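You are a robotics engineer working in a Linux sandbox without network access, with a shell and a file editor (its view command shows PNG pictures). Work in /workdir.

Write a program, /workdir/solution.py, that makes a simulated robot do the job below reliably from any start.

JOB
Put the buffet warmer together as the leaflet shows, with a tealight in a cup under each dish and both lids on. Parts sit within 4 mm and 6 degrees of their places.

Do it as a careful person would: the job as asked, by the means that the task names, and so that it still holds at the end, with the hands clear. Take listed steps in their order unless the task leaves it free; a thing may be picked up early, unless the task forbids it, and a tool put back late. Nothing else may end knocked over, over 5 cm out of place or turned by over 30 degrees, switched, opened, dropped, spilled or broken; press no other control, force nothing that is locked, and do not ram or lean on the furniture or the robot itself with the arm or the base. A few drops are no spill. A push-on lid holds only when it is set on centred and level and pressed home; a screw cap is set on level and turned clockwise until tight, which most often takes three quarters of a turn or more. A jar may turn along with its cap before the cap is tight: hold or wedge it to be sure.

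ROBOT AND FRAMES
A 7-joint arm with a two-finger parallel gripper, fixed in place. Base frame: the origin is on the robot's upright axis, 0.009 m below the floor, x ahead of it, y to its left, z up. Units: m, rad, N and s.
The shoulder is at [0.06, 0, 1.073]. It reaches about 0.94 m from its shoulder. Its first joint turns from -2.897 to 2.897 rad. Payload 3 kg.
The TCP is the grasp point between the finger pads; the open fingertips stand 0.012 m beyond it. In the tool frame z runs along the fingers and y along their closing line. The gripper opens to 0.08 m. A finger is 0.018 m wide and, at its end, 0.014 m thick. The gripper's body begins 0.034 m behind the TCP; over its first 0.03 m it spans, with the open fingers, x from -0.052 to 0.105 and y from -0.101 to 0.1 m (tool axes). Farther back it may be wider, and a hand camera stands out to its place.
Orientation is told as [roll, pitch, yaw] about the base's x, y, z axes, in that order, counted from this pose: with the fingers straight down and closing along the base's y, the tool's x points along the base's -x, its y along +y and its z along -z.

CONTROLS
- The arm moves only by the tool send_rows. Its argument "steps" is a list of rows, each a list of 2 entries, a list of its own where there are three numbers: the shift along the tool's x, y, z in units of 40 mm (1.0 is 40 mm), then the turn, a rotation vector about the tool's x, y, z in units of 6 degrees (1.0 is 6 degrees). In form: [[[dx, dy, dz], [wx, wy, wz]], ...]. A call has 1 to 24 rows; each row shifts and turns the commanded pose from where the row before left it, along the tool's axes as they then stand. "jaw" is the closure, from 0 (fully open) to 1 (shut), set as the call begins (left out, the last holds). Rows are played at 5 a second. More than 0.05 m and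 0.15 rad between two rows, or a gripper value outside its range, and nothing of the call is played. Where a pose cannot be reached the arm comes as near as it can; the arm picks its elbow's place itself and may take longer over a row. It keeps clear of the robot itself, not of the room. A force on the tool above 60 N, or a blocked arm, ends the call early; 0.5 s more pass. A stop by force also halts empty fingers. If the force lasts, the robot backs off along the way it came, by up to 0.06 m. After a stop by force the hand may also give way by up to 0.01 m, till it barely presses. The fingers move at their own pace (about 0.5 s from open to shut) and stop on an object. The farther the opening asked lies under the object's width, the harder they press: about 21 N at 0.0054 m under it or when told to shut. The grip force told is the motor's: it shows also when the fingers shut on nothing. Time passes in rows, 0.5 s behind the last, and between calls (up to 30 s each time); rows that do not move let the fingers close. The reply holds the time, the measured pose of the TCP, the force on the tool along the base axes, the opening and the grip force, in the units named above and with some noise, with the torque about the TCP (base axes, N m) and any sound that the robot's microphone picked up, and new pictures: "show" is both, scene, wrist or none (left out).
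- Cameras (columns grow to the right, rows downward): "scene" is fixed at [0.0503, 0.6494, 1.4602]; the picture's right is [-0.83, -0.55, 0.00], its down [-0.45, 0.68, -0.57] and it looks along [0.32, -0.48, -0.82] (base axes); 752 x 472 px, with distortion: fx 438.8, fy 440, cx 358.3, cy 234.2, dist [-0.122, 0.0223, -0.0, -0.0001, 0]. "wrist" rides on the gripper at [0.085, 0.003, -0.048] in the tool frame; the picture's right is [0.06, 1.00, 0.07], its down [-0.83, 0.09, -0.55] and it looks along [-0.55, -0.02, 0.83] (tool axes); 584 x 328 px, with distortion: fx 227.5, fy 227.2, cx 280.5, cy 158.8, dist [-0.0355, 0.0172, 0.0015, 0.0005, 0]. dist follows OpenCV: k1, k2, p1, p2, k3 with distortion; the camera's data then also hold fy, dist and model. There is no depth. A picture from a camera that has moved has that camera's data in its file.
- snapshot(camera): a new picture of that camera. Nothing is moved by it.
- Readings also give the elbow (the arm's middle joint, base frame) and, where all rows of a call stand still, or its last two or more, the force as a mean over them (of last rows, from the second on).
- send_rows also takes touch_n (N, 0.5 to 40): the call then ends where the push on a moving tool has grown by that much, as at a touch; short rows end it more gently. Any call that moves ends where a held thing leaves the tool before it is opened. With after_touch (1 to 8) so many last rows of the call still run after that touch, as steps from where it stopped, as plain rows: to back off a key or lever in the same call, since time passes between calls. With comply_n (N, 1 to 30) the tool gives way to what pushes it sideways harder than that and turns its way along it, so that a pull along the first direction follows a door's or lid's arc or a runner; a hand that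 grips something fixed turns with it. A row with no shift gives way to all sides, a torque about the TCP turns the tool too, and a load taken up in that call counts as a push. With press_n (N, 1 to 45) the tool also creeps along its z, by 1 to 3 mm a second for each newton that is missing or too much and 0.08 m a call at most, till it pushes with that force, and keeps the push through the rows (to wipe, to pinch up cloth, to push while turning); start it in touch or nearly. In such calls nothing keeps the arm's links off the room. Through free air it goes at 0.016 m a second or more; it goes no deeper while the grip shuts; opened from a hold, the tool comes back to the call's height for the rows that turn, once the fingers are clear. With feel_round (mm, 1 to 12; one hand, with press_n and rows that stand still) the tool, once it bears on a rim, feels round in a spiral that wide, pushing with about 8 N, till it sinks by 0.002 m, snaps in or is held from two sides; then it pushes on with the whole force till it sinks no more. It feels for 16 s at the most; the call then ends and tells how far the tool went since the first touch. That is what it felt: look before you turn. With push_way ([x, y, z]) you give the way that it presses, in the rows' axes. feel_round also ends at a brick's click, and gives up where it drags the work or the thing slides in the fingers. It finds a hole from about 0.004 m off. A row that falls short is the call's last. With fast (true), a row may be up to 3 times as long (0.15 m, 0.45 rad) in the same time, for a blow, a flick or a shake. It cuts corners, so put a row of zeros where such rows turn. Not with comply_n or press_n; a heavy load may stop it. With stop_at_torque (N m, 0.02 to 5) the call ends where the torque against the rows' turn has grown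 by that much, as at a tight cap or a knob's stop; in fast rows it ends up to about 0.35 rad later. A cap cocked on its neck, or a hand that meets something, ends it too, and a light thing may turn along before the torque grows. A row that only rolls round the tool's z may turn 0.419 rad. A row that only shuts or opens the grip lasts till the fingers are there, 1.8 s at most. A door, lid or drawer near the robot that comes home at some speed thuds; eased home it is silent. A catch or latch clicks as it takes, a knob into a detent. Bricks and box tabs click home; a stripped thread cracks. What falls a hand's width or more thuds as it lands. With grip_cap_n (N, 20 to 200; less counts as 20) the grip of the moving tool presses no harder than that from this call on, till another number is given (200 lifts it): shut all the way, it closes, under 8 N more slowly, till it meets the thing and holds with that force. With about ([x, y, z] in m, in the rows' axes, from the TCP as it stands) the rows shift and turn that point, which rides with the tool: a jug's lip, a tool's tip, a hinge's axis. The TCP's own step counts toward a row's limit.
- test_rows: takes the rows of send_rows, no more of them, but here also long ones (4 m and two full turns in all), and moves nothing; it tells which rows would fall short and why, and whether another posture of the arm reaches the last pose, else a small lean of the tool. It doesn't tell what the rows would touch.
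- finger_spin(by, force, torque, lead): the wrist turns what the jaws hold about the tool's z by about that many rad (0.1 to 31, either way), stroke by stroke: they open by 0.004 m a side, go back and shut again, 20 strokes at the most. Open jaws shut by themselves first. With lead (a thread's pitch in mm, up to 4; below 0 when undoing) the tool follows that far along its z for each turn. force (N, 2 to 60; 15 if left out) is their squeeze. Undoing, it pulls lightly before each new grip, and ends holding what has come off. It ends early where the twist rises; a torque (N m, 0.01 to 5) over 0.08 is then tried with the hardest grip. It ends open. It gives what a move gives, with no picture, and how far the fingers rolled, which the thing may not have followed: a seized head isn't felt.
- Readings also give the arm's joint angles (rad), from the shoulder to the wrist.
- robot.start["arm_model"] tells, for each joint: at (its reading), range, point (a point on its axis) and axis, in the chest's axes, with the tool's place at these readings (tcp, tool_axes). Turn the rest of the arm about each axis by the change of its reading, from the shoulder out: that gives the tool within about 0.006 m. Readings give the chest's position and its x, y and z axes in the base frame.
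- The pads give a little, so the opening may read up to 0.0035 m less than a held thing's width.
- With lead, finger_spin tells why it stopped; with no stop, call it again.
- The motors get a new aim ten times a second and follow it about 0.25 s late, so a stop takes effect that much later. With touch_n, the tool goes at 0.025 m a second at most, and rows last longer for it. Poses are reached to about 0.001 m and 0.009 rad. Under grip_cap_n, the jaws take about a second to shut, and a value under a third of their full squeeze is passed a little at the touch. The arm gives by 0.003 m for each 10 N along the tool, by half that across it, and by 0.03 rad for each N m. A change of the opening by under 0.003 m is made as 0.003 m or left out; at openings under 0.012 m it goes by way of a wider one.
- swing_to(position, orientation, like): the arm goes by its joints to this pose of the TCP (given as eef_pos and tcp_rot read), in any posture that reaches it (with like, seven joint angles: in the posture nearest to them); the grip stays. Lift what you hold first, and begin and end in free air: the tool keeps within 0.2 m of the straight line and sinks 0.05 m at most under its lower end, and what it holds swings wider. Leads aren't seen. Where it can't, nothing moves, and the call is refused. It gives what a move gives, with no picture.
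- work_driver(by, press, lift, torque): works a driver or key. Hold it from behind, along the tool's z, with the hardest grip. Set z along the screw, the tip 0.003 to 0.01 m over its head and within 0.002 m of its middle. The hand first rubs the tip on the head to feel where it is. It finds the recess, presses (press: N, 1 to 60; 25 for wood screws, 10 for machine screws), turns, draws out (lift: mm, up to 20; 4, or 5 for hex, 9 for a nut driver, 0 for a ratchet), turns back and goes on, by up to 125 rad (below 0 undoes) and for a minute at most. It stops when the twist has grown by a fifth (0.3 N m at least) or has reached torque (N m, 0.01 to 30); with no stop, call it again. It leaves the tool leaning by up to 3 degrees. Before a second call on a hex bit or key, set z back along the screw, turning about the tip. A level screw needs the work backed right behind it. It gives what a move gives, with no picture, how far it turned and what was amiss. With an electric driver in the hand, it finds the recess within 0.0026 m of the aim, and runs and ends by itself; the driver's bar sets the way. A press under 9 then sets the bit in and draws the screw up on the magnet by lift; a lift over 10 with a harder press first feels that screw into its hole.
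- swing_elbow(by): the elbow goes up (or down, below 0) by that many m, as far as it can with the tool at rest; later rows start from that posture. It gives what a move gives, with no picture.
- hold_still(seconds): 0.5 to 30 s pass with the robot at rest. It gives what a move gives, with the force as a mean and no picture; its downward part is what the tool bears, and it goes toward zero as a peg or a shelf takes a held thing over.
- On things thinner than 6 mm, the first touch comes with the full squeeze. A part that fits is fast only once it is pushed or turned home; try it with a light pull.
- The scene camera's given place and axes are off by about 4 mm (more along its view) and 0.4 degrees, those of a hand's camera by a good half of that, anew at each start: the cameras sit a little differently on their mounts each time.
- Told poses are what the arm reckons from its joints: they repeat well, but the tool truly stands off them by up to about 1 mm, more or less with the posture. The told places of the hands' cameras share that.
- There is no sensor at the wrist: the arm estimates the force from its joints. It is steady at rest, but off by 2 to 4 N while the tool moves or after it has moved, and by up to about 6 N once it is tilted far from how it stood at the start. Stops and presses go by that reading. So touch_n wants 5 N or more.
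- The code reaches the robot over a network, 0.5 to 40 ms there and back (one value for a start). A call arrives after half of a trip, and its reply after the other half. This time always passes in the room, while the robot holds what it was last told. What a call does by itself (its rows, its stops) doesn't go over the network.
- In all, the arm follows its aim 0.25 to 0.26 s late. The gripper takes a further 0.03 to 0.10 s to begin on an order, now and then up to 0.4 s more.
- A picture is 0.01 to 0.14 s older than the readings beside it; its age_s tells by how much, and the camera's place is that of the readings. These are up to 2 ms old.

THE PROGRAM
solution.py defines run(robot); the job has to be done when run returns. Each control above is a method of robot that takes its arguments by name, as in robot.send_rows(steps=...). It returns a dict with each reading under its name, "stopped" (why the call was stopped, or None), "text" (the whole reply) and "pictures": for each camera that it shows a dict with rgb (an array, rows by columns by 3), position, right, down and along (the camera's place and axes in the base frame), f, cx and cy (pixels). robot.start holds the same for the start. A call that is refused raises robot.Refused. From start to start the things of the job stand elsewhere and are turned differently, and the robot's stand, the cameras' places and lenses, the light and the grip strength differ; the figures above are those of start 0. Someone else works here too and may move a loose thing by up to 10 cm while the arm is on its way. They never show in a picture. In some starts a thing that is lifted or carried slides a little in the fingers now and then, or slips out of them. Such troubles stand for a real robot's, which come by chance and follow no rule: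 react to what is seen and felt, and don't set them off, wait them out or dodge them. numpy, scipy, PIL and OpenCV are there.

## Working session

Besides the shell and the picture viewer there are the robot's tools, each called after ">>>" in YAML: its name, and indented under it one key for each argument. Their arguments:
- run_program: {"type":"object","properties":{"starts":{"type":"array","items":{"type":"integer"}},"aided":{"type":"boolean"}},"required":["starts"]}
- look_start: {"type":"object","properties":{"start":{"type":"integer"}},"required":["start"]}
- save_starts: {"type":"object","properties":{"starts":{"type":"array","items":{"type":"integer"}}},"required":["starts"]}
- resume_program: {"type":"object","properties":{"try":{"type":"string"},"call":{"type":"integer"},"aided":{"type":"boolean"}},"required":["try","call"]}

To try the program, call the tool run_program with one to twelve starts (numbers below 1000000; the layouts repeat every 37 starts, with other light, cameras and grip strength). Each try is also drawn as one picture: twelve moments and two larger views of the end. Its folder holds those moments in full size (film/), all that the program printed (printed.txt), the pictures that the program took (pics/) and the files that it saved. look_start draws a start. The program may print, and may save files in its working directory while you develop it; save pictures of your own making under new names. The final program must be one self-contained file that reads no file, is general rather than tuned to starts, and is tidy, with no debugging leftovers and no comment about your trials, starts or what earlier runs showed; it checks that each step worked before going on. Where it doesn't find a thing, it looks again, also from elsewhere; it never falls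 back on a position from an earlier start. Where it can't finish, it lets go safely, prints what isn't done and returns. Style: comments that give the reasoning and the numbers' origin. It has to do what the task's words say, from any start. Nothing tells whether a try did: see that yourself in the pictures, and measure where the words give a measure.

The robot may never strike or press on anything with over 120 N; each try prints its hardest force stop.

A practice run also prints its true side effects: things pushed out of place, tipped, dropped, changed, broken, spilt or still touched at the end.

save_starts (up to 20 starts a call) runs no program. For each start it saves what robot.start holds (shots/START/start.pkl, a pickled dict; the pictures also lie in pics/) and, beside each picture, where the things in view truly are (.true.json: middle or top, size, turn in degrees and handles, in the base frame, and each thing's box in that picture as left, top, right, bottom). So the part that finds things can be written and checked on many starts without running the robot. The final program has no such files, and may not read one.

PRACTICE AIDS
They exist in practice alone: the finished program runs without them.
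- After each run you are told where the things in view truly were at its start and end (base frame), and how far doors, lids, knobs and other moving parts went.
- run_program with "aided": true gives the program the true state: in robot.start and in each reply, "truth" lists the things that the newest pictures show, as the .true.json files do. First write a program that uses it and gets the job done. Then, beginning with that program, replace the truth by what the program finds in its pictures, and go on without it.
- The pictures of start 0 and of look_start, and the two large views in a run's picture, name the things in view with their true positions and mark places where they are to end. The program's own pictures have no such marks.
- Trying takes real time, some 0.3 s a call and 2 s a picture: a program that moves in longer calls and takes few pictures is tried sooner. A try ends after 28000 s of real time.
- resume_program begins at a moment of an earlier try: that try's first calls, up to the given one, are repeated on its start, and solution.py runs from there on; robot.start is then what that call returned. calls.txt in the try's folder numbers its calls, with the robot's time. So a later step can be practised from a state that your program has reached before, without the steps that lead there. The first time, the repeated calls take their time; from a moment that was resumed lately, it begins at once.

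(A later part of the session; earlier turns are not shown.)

```bash
cd /workdir; cat runs/009_start9/notes.txt; echo ------; cat runs/009_start7/notes.txt
```

```text
 26 survey [0.9, 0.1, 5.2, -4.1, 0.4, -2.7] scale 0.9680 table 0.7372 []
 32 track cup 2 ok 0.91 [-0.1, 0.1, -0.2] err [-0.1, 0.9, 0.0] tilt 0.5/0
 32 PICK cup cost 0.01 [0.0, 0.0, 14.4] lean [0. 0. 0.] q [ 0.43  0.61  0.    2.12  0.02  0.41 -0.19]
 36 track cup 1 ok 0.98 [0.4, 0.2, 0.1] err [0.3, 1.1, 0.1] tilt 0.5/0
 40   held 0.0454 58.7 [ 0.553  0.559 -0.115  2.126  0.145  0.466 -0.274]
 44 track base 1 ok 0.93 [0.0, 0.6, 0.0] err [-0.2, 0.7, -0.1] tilt 0.1/0
 44   in hand [0.1, 0.4, -0.5] [0.1 0.5 0. ] foot [0.2, 0.4, -0.5] 0.0454 err [-0.8, 0.4, -0.3] tilt 0.5/0 before err [-0.5, 0.3, -0.8] tilt 0.1/0
 51    send_rows stopped in row 5: the force on the tool changed by as much as was aske [0.5311, 0.5194, 0.7619] [0.0, -0.8, -0.8] 0.0454
 60 track base 2 ok 0.96 [-0.1, -0.4, -0.1] err [-0.3, 0.3, -0.2] tilt 0.1/0
 60 track cup 2 ok 0.90 [-0.3, -0.7, 1.1] err [-0.4, -0.1, 0.4] tilt 0.5/0
 60   seat cup [-0.1, 0.3, 1.2] tilt 0.5 yaw 63.9
 65 track cup 2 ok 0.92 [-0.2, -0.4, 0.9] err [-0.8, -0.0, 1.0] tilt 0.3/0
 65 PICK cup cost 0.00 [0.0, 0.0, 14.4] lean [0. 0. 0.] q [ 0.26  0.72  0.    1.9  -0.    0.53 -0.16]
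 69 track cup 1 ok 0.88 [-0.2, 0.0, -0.0] err [-1.0, -0.0, 0.9] tilt 0.3/0
 73   held 0.0455 58.7 [ 0.417  0.665 -0.155  1.918  0.169  0.572 -0.269]
 77 track base 1 ok 0.91 [0.4, 0.2, 0.1] err [0.1, 0.5, -0.1] tilt 0.1/0
 77   in hand [-0.6, 0.2, 0.3] [-0.  -0.5 -0. ] foot [-0.7, 0.2, 0.3] 0.0455 err [-0.2, -0.1, 0.2] tilt 0.8/1 before err [-0.6, -0.6, 0.5] tilt 0.4/1
 93 track base 2 ok 0.95 [-0.4, -0.2, 0.0] err [-0.3, 0.3, -0.1] tilt 0.1/0
 93 track cup 2 ok 0.97 [-0.4, 1.0, 1.1] err [-0.4, 0.5, 0.4] tilt 0.4/0
 93   seat cup [0.9, -0.7, 1.0] tilt 0.4 yaw 55.4
 98 track tealight 2 ok 0.85 [0.1, -0.0, 0.3] err [0.1, 0.1, -0.6] tilt 0.4/0
 98 PICK tealight cost 0.01 [0.0, 0.0, 21.7] lean [0. 0. 0.] q [ 0.14  0.73  0.    1.87 -0.    0.55  0.06]
102 track tealight 1 ok 0.87 [0.3, -0.1, 0.1] err [0.4, 0.0, -0.6] tilt 0.4/0
106   held 0.0356 21.4 [ 0.328  0.689 -0.194  1.885  0.227  0.588 -0.087]
110 track cup 1 ok 0.95 [0.1, -0.1, -0.0] err [-0.2, -0.2, 0.5] tilt 0.5/0
110   in hand [0.1, -0.1, -0.3] [ 0.  -1.2  0. ] foot [-0.3, -0.1, -0.3] 0.0356 err [-0.0, 0.0, -0.6] tilt 1.2/0 before err [-0.2, 0.1, -0.9] tilt 0.1/0
113    send_rows stopped in row 7: the force on the tool changed by as much as was aske [0.5311, 0.519, 0.7734] [0.5, -0.1, 0.2] 0.0356
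122 track tealight 2 ok 0.97 [0.1, -0.4, 1.8] err [-0.0, 0.5, 0.7] tilt 0.5/0
122   seat tealight [0.1, -0.4, 1.8] tilt 0.5 yaw 33.2
128 track tealight 2 ok 0.90 [-0.5, 0.0, 0.3] err [-0.3, 0.2, 0.4] tilt 1.4/0
128 PICK tealight cost 0.02 [0.0, 0.0, 21.7] lean [0. 0. 0.] q [ 0.44  0.73  0.    1.84 -0.03  0.59 -0.49]
132 track tealight 1 ok 0.84 [0.2, 0.0, 0.0] err [-0.1, 0.2, 0.4] tilt 1.4/0
141   held 0.0356 21.3 [ 0.431  0.675  0.005  1.855 -0.03   0.63  -0.492]
145 track cup 1 ok 0.93 [-0.0, 0.0, 0.0] err [-0.4, 0.6, 0.4] tilt 0.4/0
145   in hand [0.6, 0.3, -0.1] [-0.  -2.2  0. ] foot [-0.2, 0.3, -0.1] 0.0356 err [-0.9, 0.0, -0.2] tilt 2.5/2 before err [-0.5, -0.1, -0.3] tilt 0.3/2
149    send_rows stopped in row 7: the force on the tool changed by as much as was aske [0.6041, 0.4369, 0.7735] [0.9, -1.2, -0.8] 0.0356
158 track tealight 2 ok 0.97 [0.7, 0.3, 1.3] err [-0.6, 0.9, 0.1] tilt 0.5/0
158   seat tealight [0.8, 0.2, 1.3] tilt 0.5 yaw -31.5
164 track panel 2 ok 0.74 [-0.2, -0.1, 0.5] err [-0.2, 0.4, -0.4] tilt 0.1/0
164 PICK panel cost 0.09 [0.0, 0.0, 85.6] lean [0. 0. 0.] q [ 0.4   0.83  0.    1.45 -0.    0.86  1.22]
168 track panel 1 ok 0.56 [0.0, -0.2, 0.0] err [-0.1, 0.2, -0.4] tilt 0.1/0
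177   held 0.0029 58.6 [ 0.614  0.81  -0.272  1.452  0.244  0.918  1.084]
181 track base 1 ok 0.97 [0.2, 0.1, 0.0] err [-0.1, 0.4, -0.1] tilt 0.1/0
181   in hand [0.2, 0.2, -0.2] [-0.1 -0.3 -0. ] foot [-0.3, 0.3, -0.2] 0.0029 err [-0.8, 0.3, 0.8] tilt 0.2/0 before err [-0.6, 0.1, 0.6] tilt 0.1/0
188    send_rows stopped in row 10: the force on the tool changed by as much as was ask [0.6444, 0.3879, 0.8309] [-0.3, -0.9, -0.9] 0.0029
197 track base 2 ok 0.86 [-0.2, -0.1, -0.0] err [-0.3, 0.3, -0.1] tilt 0.1/0
197 track panel 2 ok 0.94 [0.7, 0.5, 0.8] err [-0.6, 0.2, -0.8] tilt 0.1/0
197   seat panel [-1.1, 0.1, 0.8] tilt 0.1 yaw 0.2
202 track panel 2 ok 0.77 [-0.0, -0.1, 0.8] err [-0.0, -0.0, -0.3] tilt 0.1/0
202 PICK panel cost 0.10 [0.0, 0.0, 85.6] lean [0. 0. 0.] q [0.43 0.95 0.   1.22 0.   0.96 1.25]
206 track panel 1 ok 0.58 [0.1, 0.2, 0.0] err [0.0, 0.2, -0.3] tilt 0.1/0
215   held 0.0029 58.6 [ 0.604  0.932 -0.258  1.227  0.239  1.011  1.14 ]
219 track base 1 ok 0.98 [0.0, 0.1, -0.1] err [-0.3, 0.4, -0.2] tilt 0.1/0
219   in hand [0.1, 0.2, 0.1] [-0.1  0.   0. ] foot [0.1, 0.3, 0.1] 0.0029 err [-0.0, 0.2, 0.4] tilt 0.3/0 before err [0.2, 0.1, 0.6] tilt 0.3/0
221    send_rows stopped in row 10: the force on the tool changed by as much as was ask [0.4899, 0.5675, 0.8314] [-0.9, -1.2, -1.5] 0.0029
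230 track base 2 ok 0.89 [0.0, 0.1, -0.0] err [-0.3, 0.5, -0.2] tilt 0.1/0
230 track panel 2 ok 0.96 [0.4, 0.4, 0.9] err [-0.9, 0.5, -0.7] tilt 0.1/0
230   seat panel [-0.6, -0.0, 1.0] tilt 0.1 yaw -0.1
236 track frame 2 ok 0.94 [-0.3, 0.1, 0.2] err [-0.6, -0.1, -0.7] tilt 0.0/0
236 PICK frame cost 0.03 [-131.7, 0.0, 17.8] lean [0. 0. 0.] q [ 0.53  0.54  0.    2.29  0.    0.32 -0.07]
240 track frame 1 ok 0.86 [0.2, -0.0, -0.0] err [-0.4, -0.1, -0.7] tilt 0.0/0
246   held 0.0078 58.8 [ 0.494  0.471  0.028  2.306 -0.03   0.365 -0.052]
249 track base 1 ok 0.90 [-0.0, 0.0, -0.0] err [-0.3, 0.6, -0.2] tilt 0.1/0
249   in hand [0.1, 0.5, -0.3] [ 0.3 -0.  -0. ] foot [0.1, 0.4, 0.5] 0.0078 err [0.1, 0.5, 0.1] tilt 0.1/0 before err [0.5, 0.2, 0.5] tilt 0.2/0
256    send_rows stopped in row 7: the force on the tool changed by as much as was aske [0.6527, 0.3773, 0.8592] [0.0, 1.2, -1.8] 0.0078
265 track base 2 ok 0.85 [0.2, -0.2, 0.0] err [-0.1, 0.4, -0.2] tilt 0.1/0
265 track frame 2 ok 0.90 [0.5, 0.4, 1.3] err [-0.6, 0.0, -0.1] tilt 0.0/0
265   seat frame [0.2, -0.6, 1.3] tilt 0.0 yaw -0.0
271 track dish 2 ok 0.94 [0.1, 0.2, -0.1] err [-0.7, 0.1, -0.1] tilt 0.1/0
271 PICK dish cost 0.00 [46.5, 0.0, 52.2] lean [0. 0. 0.] q [ 1.2   0.87  0.    1.47  0.    0.8  -0.01]
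275 track dish 1 ok 0.81 [-0.2, 0.2, 0.0] err [-0.9, 0.3, -0.1] tilt 0.1/0
284   held 0.0118 58.8 [ 1.044  0.836  0.192  1.482 -0.187  0.841  0.093]
288 track frame 1 ok 0.81 [-0.0, -0.0, -0.0] err [-0.7, -0.0, -0.2] tilt 0.0/0
288   in hand [-0.1, 0.4, -2.1] [ 0.1 -1.5  1.2] foot [-0.5, 0.3, -2.2] 0.0118 err [0.5, -0.8, 2.3] tilt 1.6/2 before err [0.8, -1.0, 0.1] tilt 0.1/2
293    send_rows stopped in row 17: the force on the tool changed by as much as was ask [0.5734, 0.4719, 0.8559] [-0.1, 1.0, -1.6] 0.0118
302 track frame 2 FAIL 0.48 [0.0, 0.0, 0.0] err [2.3, -3.0, -0.2] tilt 0.0/0
302 track dish 2 ok 0.91 [-2.3, 4.1, 1.7] err [-0.1, 0.3, -0.0] tilt 0.1/0
302   seat dish [4.7, -0.9, 1.7] tilt 0.1 yaw 0.5
302 Looking again: the dish does not sit right.
304 STOCK
314 track dish 4 ok 0.85 [0.4, -0.1, -0.2] err [0.2, 0.1, -0.2] tilt 0.2/0
314 stock: missing []
320 track dish 2 ok 0.93 [-0.2, -0.1, 0.2] err [-0.3, 0.0, -0.0] tilt 0.1/0
320 PICK dish cost 0.26 [-46.5, 0.0, 52.2] lean [0. 0. 0.] q [ 1.26  0.45  0.    2.27  0.    0.42 -1.55]
324 track dish 1 ok 0.81 [-0.2, -0.0, -0.0] err [-0.5, 0.0, -0.0] tilt 0.1/0
332   held 0.0118 59.0 [ 0.719  0.449  0.508  2.269 -0.447  0.52  -1.227]
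337 track frame 1 ok 0.66 [-1.1, 1.7, -0.0] err [1.2, -1.3, -0.2] tilt 0.0/0
337   in hand [-1.0, 0.6, -2.4] [-0.5 -4.1  0.9] foot [-3.9, 1.1, -2.1] 0.0118 err [2.0, 1.2, 2.8] tilt 4.1/2 before err [0.9, -1.0, 0.7] tilt 0.1/2
344    send_rows stopped in row 4: the force on the tool changed by as much as was aske [0.5718, 0.4723, 0.8944] [0.8, -0.1, -0.1] 0.0118
346 track frame 1 ok 0.77 [0.9, -0.9, -0.0] err [-0.9, -0.2, -0.2] tilt 0.0/0
346   in hand [0.9, 0.0, -0.8] [ 0.7  0.6 -0.4] foot [1.0, -0.5, -1.3] 0.0118 err [2.3, 1.4, 3.8] tilt 0.4/6 before err [2.6, 2.0, 2.4] tilt 0.6/6
353    send_rows stopped in row 5: the force on the tool changed by as much as was aske [0.574, 0.4724, 0.8917] [-0.5, 1.3, 0.4] 0.0118
361    send_rows stopped in row 4: the force on the tool changed by as much as was aske [0.5737, 0.4728, 0.8922] [1.3, 1.1, -0.9] 0.0118
366    send_rows stopped in row 4: the force on the tool changed by as much as was aske [0.5719, 0.4711, 0.8931] [0.9, 1.6, -0.1] 0.0118
369    send_rows stopped in row 3: the force on the tool changed by as much as was aske [0.5744, 0.4701, 0.8924] [0.3, 1.1, -1.6] 0.0118
377    send_rows stopped in row 4: the force on the tool changed by as much as was aske [0.5718, 0.4733, 0.8926] [0.6, 0.8, -2.7] 0.0118
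379    send_rows stopped in row 3: the force on the tool changed by as much as was aske [0.5721, 0.473, 0.8928] [0.2, 1.0, 0.5] 0.0118
387 track frame 2 FAIL 0.40 [0.0, 0.0, 0.0] err [4.1, -1.2, -0.2] tilt 0.0/0
387 track dish 2 FAIL 0.00 [0.0, 0.0, 0.0] err [3.6, 0.4, -1.7] tilt 0.0/0
387 Looking again: the dish does not sit right.
389 STOCK
399 track dish 4 FAIL 0.00 [0.0, 0.0, 0.0] err [3.2, 2.1, -0.2] tilt 0.2/0
399 track dish 4 FAIL 0.33 [0.0, 0.0, 0.0] err [3.6, 0.4, -1.7] tilt 0.0/0
426 stock: missing ['dish']
426 Looking again: no dish is in sight and within reach.
428 STOCK
463 stock: missing ['dish']
469 track dish 2 ok 0.90 [-0.8, -0.1, 0.6] err [-0.6, 0.3, -0.1] tilt 12.2/12
469 PICK dish cost 0.00 [46.5, 0.0, 52.2] lean [0. 0. 0.] q [0.75 0.8  0.   1.31 0.01 1.25 0.02]
473 track dish 1 ok 0.89 [0.2, 0.2, 0.0] err [-0.4, 0.6, -0.1] tilt 12.2/12
482   held 0.0118 59.3 [ 0.791  0.773 -0.059  1.286  0.045  1.302  0.002]
486 track frame 1 ok 0.59 [-2.4, -0.1, 0.0] err [1.7, -1.3, -0.2] tilt 0.1/0
486   in hand [-0.6, 0.2, -3.0] [-0.7 -4.2  1. ] foot [-3.7, 0.9, -2.6] 0.0118 err [1.9, 1.0, 3.1] tilt 4.3/2 before err [0.8, -0.7, 0.6] tilt 0.2/2
493    send_rows stopped in row 3: the force on the tool changed by as much as was aske [0.57, 0.4714, 0.8962] [0.2, -0.1, -2.3] 0.0118
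495 track frame 1 ok 0.75 [0.8, -1.6, -0.0] err [-0.5, 0.1, -0.2] tilt 0.1/0
495   in hand [0.2, -0.1, 0.2] [ 0.4 -0.1  0. ] foot [0.1, -0.4, -0.1] 0.0118 err [2.9, 1.2, 2.3] tilt 0.2/4 before err [2.8, 1.5, 2.2] tilt 0.3/4
498    send_rows stopped in row 4: the force on the tool changed by as much as was aske [0.5712, 0.4703, 0.8942] [-1.3, -0.2, -1.6] 0.0118
504    send_rows stopped in row 4: the force on the tool changed by as much as was aske [0.5695, 0.4699, 0.8955] [0.1, 0.2, -1.5] 0.0118
508    send_rows stopped in row 4: the force on the tool changed by as much as was aske [0.5719, 0.4717, 0.8939] [0.4, 0.1, -1.2] 0.0118
516    send_rows stopped in row 4: the force on the tool changed by as much as was aske [0.5693, 0.4723, 0.8938] [0.1, 0.5, -1.6] 0.0118
519    send_rows stopped in row 4: the force on the tool changed by as much as was aske [0.5729, 0.4683, 0.8947] [0.2, 0.6, -2.7] 0.0118
520    send_rows stopped in row 3: the force on the tool changed by as much as was aske [0.5718, 0.4684, 0.8944] [-1.6, 1.1, -1.8] 0.0118
528 track frame 2 ok 0.73 [-0.1, 0.3, -0.0] err [-0.6, 0.5, -0.2] tilt 0.0/0
528 track dish 2 FAIL 0.44 [0.0, 0.0, 0.0] err [2.7, -1.2, -1.7] tilt 0.0/0
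528 Looking again: the dish does not sit right.
530 STOCK
540 track dish 4 FAIL 0.27 [0.0, 0.0, 0.0] err [2.7, -1.2, -1.7] tilt 0.0/0
565 stock: missing ['dish']
571 track dish 2 ok 0.87 [-0.1, -0.3, -0.0] err [-0.6, -0.2, -0.1] tilt 12.2/12
571 PICK dish cost 0.01 [-46.5, 0.0, 52.2] lean [0. 0. 0.] q [ 0.62  0.81  0.    1.29 -0.02  1.26 -0.1 ]
575 track dish 1 ok 0.85 [0.3, 0.1, -0.0] err [-0.3, -0.0, -0.1] tilt 12.2/12
584   held 0.0119 59.0 [ 0.73   0.796 -0.166  1.258  0.099  1.316 -0.161]
588 track frame 1 ok 0.72 [-0.1, -0.0, 0.0] err [-0.7, 0.5, -0.2] tilt 0.0/0
588   in hand [-0.4, -0.3, -2.3] [ 0.6 -3.7 -0.2] foot [-3.7, -0.9, -1.9] 0.0119 err [1.1, 2.5, 2.8] tilt 4.1/1 before err [-0.9, 1.5, 1.0] tilt 0.5/1
595    send_rows stopped in row 16: the force on the tool changed by as much as was ask [0.559, 0.4841, 0.8589] [-0.1, -0.2, -0.6] 0.0119
598 track frame 1 ok 0.70 [-0.2, 0.0, -0.0] err [-0.9, 0.5, -0.2] tilt 0.0/0
598   in hand [0.1, 0.3, -0.1] [ 0.3 -0.2 -0.3] foot [0.2, 0.0, 0.1] 0.0119 err [1.6, 2.6, 2.4] tilt 0.4/4 before err [1.9, 2.7, 2.4] tilt 0.2/4
605    send_rows stopped in row 16: the force on the tool changed by as much as was ask [0.5586, 0.4841, 0.8592] [-0.5, 1.9, -0.1] 0.0118
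612    send_rows stopped in row 16: the force on the tool changed by as much as was ask [0.5588, 0.4818, 0.8593] [-0.7, 0.7, -0.1] 0.0118
616    send_rows stopped in row 15: the force on the tool changed by as much as was ask [0.5607, 0.4856, 0.8593] [0.7, 0.5, -0.2] 0.0118
621    send_rows stopped in row 16: the force on the tool changed by as much as was ask [0.5579, 0.4859, 0.8593] [-0.3, 0.3, -0.2] 0.0118
629    send_rows stopped in row 16: the force on the tool changed by as much as was ask [0.5617, 0.4822, 0.8594] [0.5, 1.8, -1.5] 0.0118
631    send_rows stopped in row 16: the force on the tool changed by as much as was ask [0.5619, 0.482, 0.8591] [-0.3, 0.8, -1.6] 0.0118
640 track frame 2 FAIL 0.41 [0.0, 0.0, 0.0] err [-3.9, 5.5, -0.2] tilt 0.0/0
640 track dish 2 ok 0.92 [1.6, -4.0, 1.6] err [-0.1, -0.1, -0.1] tilt 0.2/0
640   seat dish [-6.0, 1.4, 1.6] tilt 0.2 yaw 0.4
640 Looking again: the dish does not sit right.
642 STOCK
652 track dish 4 ok 0.87 [0.1, 0.1, -0.1] err [0.0, -0.0, -0.2] tilt 0.2/0
652 stock: missing []
659 track dish 2 ok 0.89 [-0.1, 0.2, -0.1] err [-0.1, 0.1, -0.3] tilt 0.2/0
659   seat dish [-5.8, 1.3, 1.4] tilt 0.2 yaw 0.3
659 PICK dish cost 1.52 [0.0, 54.7, 52.2] lean [0. 0. 0.] q [ 0.84  0.58  0.    1.85 -0.    0.71 -1.45]
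663 track dish 1 ok 0.85 [-0.2, -0.0, 0.0] err [-0.3, 0.0, -0.3] tilt 0.2/0
666 Looking again: the fingers missed the dish.
667    send_rows stopped in row 1: the force on the tool changed by as much as was aske [0.4908, 0.4788, 0.8501] [-1.2, 0.5, -1.1] 0.0179
671 STOCK
681 track dish 4 ok 0.87 [2.3, 2.1, -0.0] err [0.1, 0.1, -0.3] tilt 0.2/0
681 track dish 4 ok 0.87 [1.2, 1.7, 0.0] err [-0.8, 0.0, -0.1] tilt 0.1/0
681 stock: missing []
688 track dish 2 ok 0.92 [0.3, -0.1, -0.3] err [-0.6, -0.0, -0.4] tilt 0.3/0
688   seat dish [-6.9, -2.4, 1.3] tilt 0.3 yaw -0.1
688 PICK dish cost 1.16 [0.0, -54.7, 52.2] lean [0. 0. 0.] q [ 0.67  0.9   0.    1.27 -0.    0.97  1.53]
692 track dish 1 ok 0.81 [0.4, -0.5, 0.0] err [-0.2, -0.5, -0.4] tilt 0.3/0
699    send_rows stopped in row 4: the force on the tool changed by as much as was aske [0.6493, 0.4676, 0.8556] [0.3, -1.2, -3.0] 0.0267
699 Looking again: the hand met something on its way to the dish.
701 STOCK
710 track dish 4 ok 0.84 [0.3, -0.1, 0.1] err [-0.6, 0.2, -0.2] tilt 0.3/0
710 track dish 4 ok 0.85 [-0.3, 0.5, 0.2] err [-0.4, -0.0, -0.2] tilt 0.1/0
710 stock: missing []
717 track dish 2 ok 0.91 [-0.2, 0.2, -0.0] err [-0.9, 0.2, -0.2] tilt 0.1/0
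717   seat dish [-5.6, -1.8, 1.5] tilt 0.1 yaw -0.2
< truncated lines 174-299 >
...0 [ 0.49   0.625  0.353  1.684 -0.311  0.892  0.271]
316 track base 1 ok 0.85 [-0.3, 0.6, -0.0] err [0.1, 0.3, 1.0] tilt 0.1/0
316   in hand [-0.0, 0.3, -0.2] [-0.5 -0.4  0. ] foot [-0.1, 0.4, 0.8] 0.0075 err [-0.3, -0.7, 0.9] tilt 0.6/0 before err [-0.1, -1.0, 1.7] tilt 0.0/0
323    send_rows stopped in row 3: the force on the tool changed by as much as was aske [0.5351, 0.4824, 0.8789] [-0.2, 1.1, 1.1] 0.0075
326 track base 1 ok 0.89 [0.1, 0.2, -0.0] err [0.3, 0.4, 1.0] tilt 0.1/0
326   in hand [-0.2, 0.0, -0.0] [-0.   0.1 -0.1] foot [-0.4, 0.0, 0.0] 0.0075 err [-0.5, -1.0, 0.7] tilt 0.0/0 before err [-0.8, -1.3, 0.8] tilt 0.1/0
328    send_rows stopped in row 4: the force on the tool changed by as much as was aske [0.5356, 0.4828, 0.8787] [0.4, 0.1, -0.1] 0.0075
332    send_rows stopped in row 3: the force on the tool changed by as much as was aske [0.5348, 0.4818, 0.8787] [0.9, 0.9, 0.1] 0.0075
335    send_rows stopped in row 7: the force on the tool changed by as much as was aske [0.5363, 0.4836, 0.8685] [-0.1, 0.2, -0.7] 0.0075
344 track base 2 ok 0.87 [0.1, -0.8, 0.0] err [0.4, -0.4, 1.0] tilt 0.1/0
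344 track frame 2 ok 0.90 [0.4, -0.3, 1.0] err [-0.2, -0.8, 0.4] tilt 0.2/0
344   seat frame [0.3, -2.0, 1.0] tilt 0.2 yaw -0.0
350 track dish 2 ok 0.90 [0.2, 0.0, 0.4] err [0.4, -0.2, 0.2] tilt 0.3/0
350 PICK dish cost 0.07 [-45.0, 0.0, 50.9] lean [0. 0. 0.] q [ 1.12  0.98  0.    1.23  0.01  0.92 -1.1 ]
354 track dish 1 ok 0.83 [-0.2, 0.1, 0.1] err [0.2, -0.1, 0.2] tilt 0.3/0
363   held 0.0118 46.6 [ 0.773  1.025  0.529  1.218 -0.515  1.035 -0.862]
367 track frame 1 ok 0.86 [-0.2, 0.4, 0.1] err [-0.4, -0.4, 0.5] tilt 0.2/0
367   in hand [0.8, 0.9, -0.4] [0.2 0.2 0.1] foot [1.0, 0.7, -0.6] 0.0117 err [0.5, -1.3, 3.3] tilt 0.3/3 before err [1.8, -1.3, 2.7] tilt 0.2/3
374    send_rows stopped in row 17: the force on the tool changed by as much as was ask [0.6254, 0.3812, 0.8648] [1.0, 0.8, -0.3] 0.0117
383 track frame 2 ok 0.66 [-2.2, 2.3, -0.0] err [0.4, -1.1, 0.5] tilt 0.2/0
383 track dish 2 ok 0.78 [-2.3, 4.7, 1.2] err [-0.3, -0.4, 0.3] tilt 0.5/0
383   seat dish [2.0, -1.2, 1.2] tilt 0.5 yaw -0.1
389 track dish 2 ok 0.94 [-0.2, 0.0, 0.3] err [0.3, -0.3, 0.1] tilt 0.1/0
389 PICK dish cost 0.19 [-45.0, 0.0, 50.9] lean [0. 0. 0.] q [ 1.22  0.62  0.    1.91 -0.    0.61  1.37]
393 track dish 1 ok 0.79 [0.1, 0.2, 0.0] err [0.4, -0.1, 0.1] tilt 0.1/0
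402   held 0.0117 47.0 [ 0.998  0.586  0.234  1.911 -0.201  0.672  1.494]
406 track frame 1 ok 0.87 [-0.6, 0.9, 0.0] err [-0.2, -0.2, 0.5] tilt 0.2/0
406   in hand [1.5, -0.4, -0.7] [-0.4 -0.3  0.1] foot [1.2, -0.0, -1.0] 0.0117 err [-1.5, 0.5, 3.3] tilt 0.5/3 before err [-0.6, 1.4, 2.3] tilt 0.2/3
413    send_rows stopped in row 16: the force on the tool changed by as much as was ask [0.6115, 0.3979, 0.8674] [0.6, 0.4, 0.5] 0.0116
416 track frame 1 ok 0.87 [-0.2, 0.1, 0.0] err [-0.4, -0.1, 0.6] tilt 0.2/0
416   in hand [0.5, 0.3, -0.4] [0.7 0.4 0.1] foot [0.8, -0.3, 0.1] 0.0116 err [-1.7, -0.2, 3.2] tilt 1.0/3 before err [-1.2, 0.2, 3.3] tilt 0.3/3
422    send_rows stopped in row 16: the force on the tool changed by as much as was ask [0.612, 0.3983, 0.8675] [-0.3, 0.0, -0.1] 0.0116
430    send_rows stopped in row 16: the force on the tool changed by as much as was ask [0.6108, 0.3973, 0.8675] [0.0, 1.0, -0.4] 0.0116
434    send_rows stopped in row 16: the force on the tool changed by as much as was ask [0.6128, 0.3985, 0.8676] [-1.7, -1.2, 0.1] 0.0116
442    send_rows stopped in row 15: the force on the tool changed by as much as was ask [0.6108, 0.3998, 0.8674] [0.0, 1.8, 1.6] 0.0116
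448    send_rows stopped in row 15: the force on the tool changed by as much as was ask [0.6132, 0.396, 0.8675] [0.8, 0.1, 0.8] 0.0116
450    send_rows stopped in row 16: the force on the tool changed by as much as was ask [0.6135, 0.3958, 0.8675] [0.8, -0.6, 0.3] 0.0116
459 track frame 2 FAIL 0.54 [0.0, 0.0, 0.0] err [-6.4, 6.9, 0.6] tilt 0.2/0
459 track dish 2 ok 0.69 [1.8, -0.2, 1.6] err [-5.2, 5.7, 0.7] tilt 2.1/0
459   seat dish [-2.4, -1.3, 1.6] tilt 2.1 yaw -0.3
459 Looking again: the dish does not sit right.
461 STOCK
471 track dish 4 ok 0.64 [-0.3, 0.6, -0.5] err [-5.2, 5.9, 0.2] tilt 1.0/0
471 stock: missing []
478 track dish 2 ok 0.65 [0.7, 0.1, -0.3] err [-5.0, 5.9, -0.0] tilt 1.8/0
478   seat dish [-2.4, -1.6, 0.8] tilt 1.8 yaw -0.1
478 PICK dish cost 1.46 [0.0, -52.9, 50.9] lean [0. 0. 0.] q [ 0.69  0.8   0.    1.42 -0.04  0.9   1.59]
482 track dish 1 ok 0.64 [0.6, 0.1, 0.0] err [-4.4, 6.0, 0.0] tilt 1.8/0
485 Looking again: the fingers missed the dish.
486    send_rows stopped in row 1: the force on the tool changed by as much as was aske [0.6237, 0.4646, 0.8603] [0.2, -0.6, 0.4] 0.0173
490 STOCK
499 track dish 4 ok 0.64 [-2.6, -1.6, 0.5] err [-4.8, 6.4, 0.5] tilt 1.3/0
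499 stock: missing []
506 track dish 2 ok 0.68 [0.1, 0.2, -0.2] err [-4.9, 6.6, 0.3] tilt 1.7/0
506   seat dish [-2.1, 0.7, 1.2] tilt 1.7 yaw 0.1
506 PICK dish cost 1.71 [0.0, 52.9, 50.9] lean [0. 0. 0.] q [ 0.69  0.5   0.    1.95 -0.04  0.67  1.59]
510 track dish 1 ok 0.60 [0.3, 0.4, -0.0] err [-4.6, 7.0, 0.2] tilt 1.7/0
515    send_rows stopped in row 4: the force on the tool changed by as much as was aske [0.5415, 0.3945, 0.8651] [0.7, 0.6, 1.1] 0.0259
515 Looking again: the hand met something on its way to the dish.
517 STOCK
526 track dish 4 ok 0.66 [-0.6, -0.3, 0.0] err [-4.8, 5.7, 0.3] tilt 0.9/0
526 stock: missing []
533 track dish 2 ok 0.67 [0.1, 0.3, -0.2] err [-5.0, 5.9, 0.1] tilt 1.4/0
533   seat dish [-1.9, 0.5, 0.9] tilt 1.4 yaw 0.0
533 PICK dish cost 2.81 [0.0, 52.9, 50.9] lean [0. 0. 0.] q [ 0.69  0.51  0.    1.95 -0.03  0.67  1.58]
537 track dish 1 ok 0.62 [0.4, 0.2, 0.1] err [-4.5, 6.2, 0.1] tilt 1.4/0
542    send_rows stopped in row 4: the force on the tool changed by as much as was aske [0.542, 0.3953, 0.8648] [0.7, 0.7, 0.2] 0.0257
542 Looking again: the hand met something on its way to the dish.
544 STOCK
553 track dish 4 ok 0.64 [-0.3, -0.2, 0.2] err [-5.5, 6.0, 0.3] tilt 0.7/0
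553 stock: missing []
553 Looking again: no dish is in sight and within reach.
555 STOCK
565 track dish 4 ok 0.65 [0.3, -0.0, -0.0] err [-5.4, 5.9, 0.3] tilt 1.1/0
565 stock: missing []
572 track dish 2 ok 0.67 [0.1, 0.3, -0.2] err [-5.5, 6.3, 0.0] tilt 1.4/0
572   seat dish [-1.9, -0.1, 0.9] tilt 1.4 yaw -0.0
572 Looking again: no dish is in sight and within reach.
574 STOCK
583 track dish 4 ok 0.66 [-0.3, -0.3, 0.2] err [-5.5, 6.0, 0.3] tilt 0.9/0
583 stock: missing []
583 Looking again: no dish is in sight and within reach.
585 STOCK
595 track dish 4 ok 0.64 [-0.1, 0.3, 0.1] err [-5.6, 6.3, 0.3] tilt 1.0/0
595 stock: missing []
595 Looking again: no dish is in sight and within reach.
597 STOCK
607 track dish 4 ok 0.66 [0.3, -0.1, -0.0] err [-5.4, 6.1, 0.3] tilt 1.0/0
607 stock: missing []
614 track dish 2 ok 0.63 [-0.0, 0.3, 0.0] err [-5.3, 6.2, 0.4] tilt 0.8/0
614   seat dish [-2.0, -0.2, 1.3] tilt 0.8 yaw -0.4
620 track lid 2 ok 0.93 [-0.1, 0.3, -0.2] err [0.1, 0.1, -0.1] tilt 0.3/0
620 PICK lid cost 0.00 [0.0, 0.0, 28.9] lean [0. 0. 0.] q [1.02 0.58 0.   2.08 0.   0.48 0.03]
624 track lid 1 ok 0.91 [0.0, 0.1, 0.0] err [0.1, 0.2, -0.1] tilt 0.3/0
628   held 0.0209 47.0 [ 1.08   0.517 -0.054  2.1    0.063  0.517 -0.019]
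632 track dish 1 ok 0.69 [-0.4, 0.8, -0.0] err [-5.8, 7.0, 0.4] tilt 0.8/0
632   in hand [0.3, 0.2, -0.3] [0.4 0.4 0.1] foot [0.5, 0.1, -0.3] 0.0209 err [0.4, -0.6, 0.7] tilt 0.7/1 before err [0.8, -0.5, 0.4] tilt 0.1/1
637    send_rows stopped in row 5: the force on the tool changed by as much as was aske [0.5821, 0.4302, 0.8842] [1.1, 1.1, -0.6] 0.0209
640 track dish 1 ok 0.73 [0.2, -0.1, 0.0] err [-5.5, 6.9, 0.4] tilt 0.8/0
640   in hand [-0.2, -0.2, -0.0] [-0.1 -0.3 -0. ] foot [-0.3, -0.2, -0.0] 0.0209 err [-0.2, 0.1, 0.6] tilt 0.1/0 before err [-0.5, 0.0, 0.6] tilt 0.2/0
642    send_rows stopped in row 4: the force on the tool changed by as much as was aske [0.5814, 0.4299, 0.8842] [1.5, 1.6, 0.4] 0.0209
650    send_rows stopped in row 4: the force on the tool changed by as much as was aske [0.5815, 0.4294, 0.884] [0.2, 1.0, -0.1] 0.0209
653    send_rows stopped in row 4: the force on the tool changed by as much as was aske [0.5834, 0.4309, 0.8843] [0.9, 0.2, -0.7] 0.0209
657    send_rows stopped in row 4: the force on the tool changed by as much as was aske [0.581, 0.4316, 0.8844] [0.8, 1.5, 0.5] 0.0209
665    send_rows stopped in row 4: the force on the tool changed by as much as was aske [0.5839, 0.4291, 0.8843] [0.6, 2.1, -0.4] 0.0209
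667    send_rows stopped in row 4: the force on the tool changed by as much as was aske [0.5839, 0.4292, 0.8843] [1.3, 1.4, -0.4] 0.0209
675 track lid 2 ok 0.88 [0.5, 1.0, 4.5] err [-0.4, -0.6, 0.2] tilt 3.9/4
675   seat lid [-2.6, -1.0, 4.5] tilt 3.9 yaw 0.0
675 Looking again: the lid does not sit right.
677 STOCK
687 track lid 4 ok 0.88 [0.3, 0.0, -0.3] err [-0.0, -0.5, -0.1] tilt 3.9/4
687 stock: missing []
693 track lid 2 ok 0.95 [-0.2, 0.4, 0.3] err [0.8, 0.2, 0.1] tilt 0.2/0
693 PICK lid cost 0.10 [0.0, 0.0, 28.9] lean [0. 0. 0.] q [ 0.94  0.9   0.    1.46 -0.    0.78  1.23]
697 track lid 1 ok 0.89 [0.1, 0.2, 0.0] err [0.9, 0.4, 0.1] tilt 0.2/0
706   held 0.0209 47.1 [ 1.192  0.878 -0.319  1.473  0.335  0.836  1.045]
710 track dish 1 FAIL 0.46 [0.0, 0.0, 0.0] err [-5.1, 11.6, 0.4] tilt 0.5/0
710   in hand [0.4, 0.3, -0.2] [ 0.3 -0.1 -0.4] foot [0.4, 0.2, -0.2] 0.0209 err [0.3, 0.3, 0.4] tilt 0.0/0 before err [0.7, 0.1, 0.2] tilt 0.3/0
713    send_rows stopped in row 4: the force on the tool changed by as much as was aske [0.6505, 0.3516, 0.8843] [1.7, 1.1, 0.4] 0.0209
716 track dish 1 FAIL 0.51 [0.0, 0.0, 0.0] err [-5.1, 11.6, 0.4] tilt 0.5/0
716   in hand [0.2, -0.2, -0.3] [ 0.  -0.   0.1] foot [0.2, -0.2, -0.3] 0.0209 err [0.2, -0.1, 0.8] tilt 0.3/0 before err [0.3, 0.1, 0.5] tilt 0.3/0
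722    send_rows stopped in row 4: the force on the tool changed by as much as was aske [0.6514, 0.3524, 0.8845] [0.6, 0.8, 0.0] 0.0209
725    send_rows stopped in row 4: the force on the tool changed by as much as was aske [0.6504, 0.3511, 0.8841] [0.1, 0.9, 0.9] 0.0209
733    send_rows stopped in row 4: the force on the tool changed by as much as was aske [0.6518, 0.3528, 0.8844] [-0.3, 0.3, -0.8] 0.0209
741    send_rows stopped in row 4: the force on the tool changed by as much as was aske [0.6501, 0.3541, 0.8842] [0.4, -0.4, -1.0] 0.0209
744    send_rows stopped in row 4: the force on the tool changed by as much as was aske [0.653, 0.35, 0.8842] [1.4, 1.2, 0.0] 0.0209
746    send_rows stopped in row 3: the force on the tool changed by as much as was aske [0.6522, 0.3501, 0.8841] [1.4, 0.9, 0.8] 0.0209
754 track lid 2 ok 0.89 [0.0, -2.4, 4.2] err [-0.3, -0.3, -0.1] tilt 4.2/4
754   seat lid [5.0, -1.7, 4.2] tilt 4.2 yaw -2.6
754 Looking again: the lid does not sit right.
756 STOCK
765 track lid 4 ok 0.85 [-0.1, -0.0, 0.3] err [-0.1, 0.4, 0.2] tilt 4.0/4
765 track lid 4 ok 0.84 [0.0, -0.0, 0.1] err [-0.2, -0.2, 0.0] tilt 3.9/4
765 stock: missing []
771 track lid 2 ok 0.89 [0.1, 0.1, -0.3] err [-0.2, -0.2, -0.3] tilt 4.0/4
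771   seat lid [4.9, -1.5, 4.0] tilt 4.0 yaw -2.5
771 PICK lid cost 0.14 [0.0, 0.0, 28.9] lean [0. 0. 0.] q [ 0.52  0.64  0.    1.65  0.09  0.86 -0.03]
775 track lid 1 ok 0.83 [-0.2, 0.1, 0.1] err [-0.4, -0.1, -0.2] tilt 4.0/4
779   held 0.0209 46.8 [ 0.728  0.618 -0.253  1.635  0.274  0.927 -0.134]
783 track dish 1 ok 0.68 [-0.4, -1.8, -0.0] err [-6.4, 8.7, 0.4] tilt 0.5/0
783   in hand [-0.2, 0.2, -0.6] [0.4 0.4 0.3] foot [-0.0, 0.0, -0.6] 0.0209 err [-0.2, 0.5, 0.8] tilt 0.7/1 before err [-0.2, 0.3, 0.2] tilt 0.2/1
785    send_rows stopped in row 4: the force on the tool changed by as much as was aske [0.6496, 0.3498, 0.8836] [0.1, -0.1, 0.9] 0.0209
788 track dish 1 ok 0.71 [1.9, -2.3, 0.0] err [-4.6, 5.5, 0.4] tilt 0.5/0
788   in hand [0.1, -0.0, 0.2] [-0.2  0.1 -0.1] foot [0.2, 0.1, 0.2] 0.0209 err [-0.3, 0.4, 0.5] tilt 0.0/0 before err [-0.2, 0.4, 0.7] tilt 0.2/0
791    send_rows stopped in row 4: the force on the tool changed by as much as was aske [0.6519, 0.3477, 0.8837] [0.2, 0.4, -0.1] 0.0209
798    send_rows stopped in row 4: the force on the tool changed by as much as was aske [0.6504, 0.347, 0.8835] [0.9, 1.8, -0.2] 0.0209
801    send_rows stopped in row 5: the force on the tool changed by as much as was aske [0.6533, 0.3492, 0.8834] [0.4, 1.2, -1.4] 0.0209
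805    send_rows stopped in row 4: the force on the tool changed by as much as was aske [0.6499, 0.3488, 0.8834] [1.2, 1.3, -0.8] 0.0209
813    send_rows stopped in row 6: the force on the tool changed by as much as was aske [0.6544, 0.3455, 0.8783] [-0.3, 1.5, 0.5] 0.0209
821 track lid 2 ok 0.85 [1.5, -0.3, 1.3] err [0.2, -0.5, 1.0] tilt 0.5/0
821   seat lid [3.4, 0.9, 1.3] tilt 0.5 yaw 0.0
821 Looking again: the lid does not sit right.
823 STOCK
833 track lid 4 ok 0.86 [-2.1, 2.6, -0.1] err [-0.1, 0.1, 0.1] tilt 3.9/4
833 track lid 4 ok 0.85 [0.3, -0.1, -0.4] err [0.3, -0.5, 0.6] tilt 0.4/0
833 stock: missing []
839 track lid 2 ok 0.89 [-0.2, 0.0, -0.2] err [0.1, -0.5, 0.4] tilt 0.5/0
839   seat lid [3.3, 0.9, 0.6] tilt 0.5 yaw 0.4
839 PICK lid cost 0.07 [0.0, 0.0, 28.9] lean [0. 0. 0.] q [ 0.53  0.64  0.    1.65  0.    0.84 -0.7 ]
843 track lid 1 ok 0.85 [0.0, 0.0, 0.0] err [0.2, -0.5, 0.4] tilt 0.5/0
852   held 0.0211 46.8 [ 0.688  0.611 -0.187  1.651  0.133  0.883 -0.768]
856 track dish 1 ok 0.83 [-0.9, 1.5, -0.0] err [-3.5, 4.0, 0.4] tilt 0.5/0
856   in hand [0.7, 0.8, -0.7] [-0.4  0.  -0.2] foot [0.7, 0.9, -0.7] 0.0211 err [-0.6, -0.8, 0.3] tilt 0.3/1 before err [0.4, -0.5, -0.4] tilt 0.1/1
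858    send_rows stopped in row 5: the force on the tool changed by as much as was aske [0.6518, 0.3503, 0.8826] [0.5, 0.4, 1.0] 0.0211
861 track dish 1 ok 0.73 [0.2, -0.3, 0.0] err [-3.3, 3.6, 0.4] tilt 0.5/0
861   in hand [0.2, -0.2, 0.3] [ 0.  -0.6 -0. ] foot [-0.1, -0.2, 0.3] 0.0211 err [-0.1, -0.6, 0.5] tilt 0.4/0 before err [-0.3, -0.4, 0.8] tilt 0.3/0
863    send_rows stopped in row 5: the force on the tool changed by as much as was aske [0.6518, 0.3497, 0.8826] [0.8, 0.7, -0.3] 0.0211
871    send_rows stopped in row 4: the force on the tool changed by as much as was aske [0.6506, 0.3497, 0.8828] [-0.2, -0.1, -0.8] 0.0211
879    send_rows stopped in row 4: the force on the tool changed by as much as was aske [0.6527, 0.3504, 0.8828] [-0.6, 0.9, -0.2] 0.0211
887    send_rows stopped in row 4: the force on the tool changed by as much as was aske [0.6513, 0.3512, 0.8828] [0.0, 0.2, -0.2] 0.0211
891    send_rows stopped in row 3: the force on the tool changed by as much as was aske [0.6529, 0.3477, 0.8824] [0.6, 0.7, 0.0] 0.0211
893    send_rows stopped in row 4: the force on the tool changed by as much as was aske [0.6529, 0.3479, 0.8817] [0.9, 0.4, -0.9] 0.0211
901 track lid 2 ok 0.86 [1.6, -0.3, 0.8] err [0.4, -0.3, 0.6] tilt 0.3/0
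901   seat lid [3.3, 1.0, 0.8] tilt 0.3 yaw 0.1
901 Stopped, because the lid does not sit right. Not in place: 2 x lid.
901 cpu 30.62998227
```

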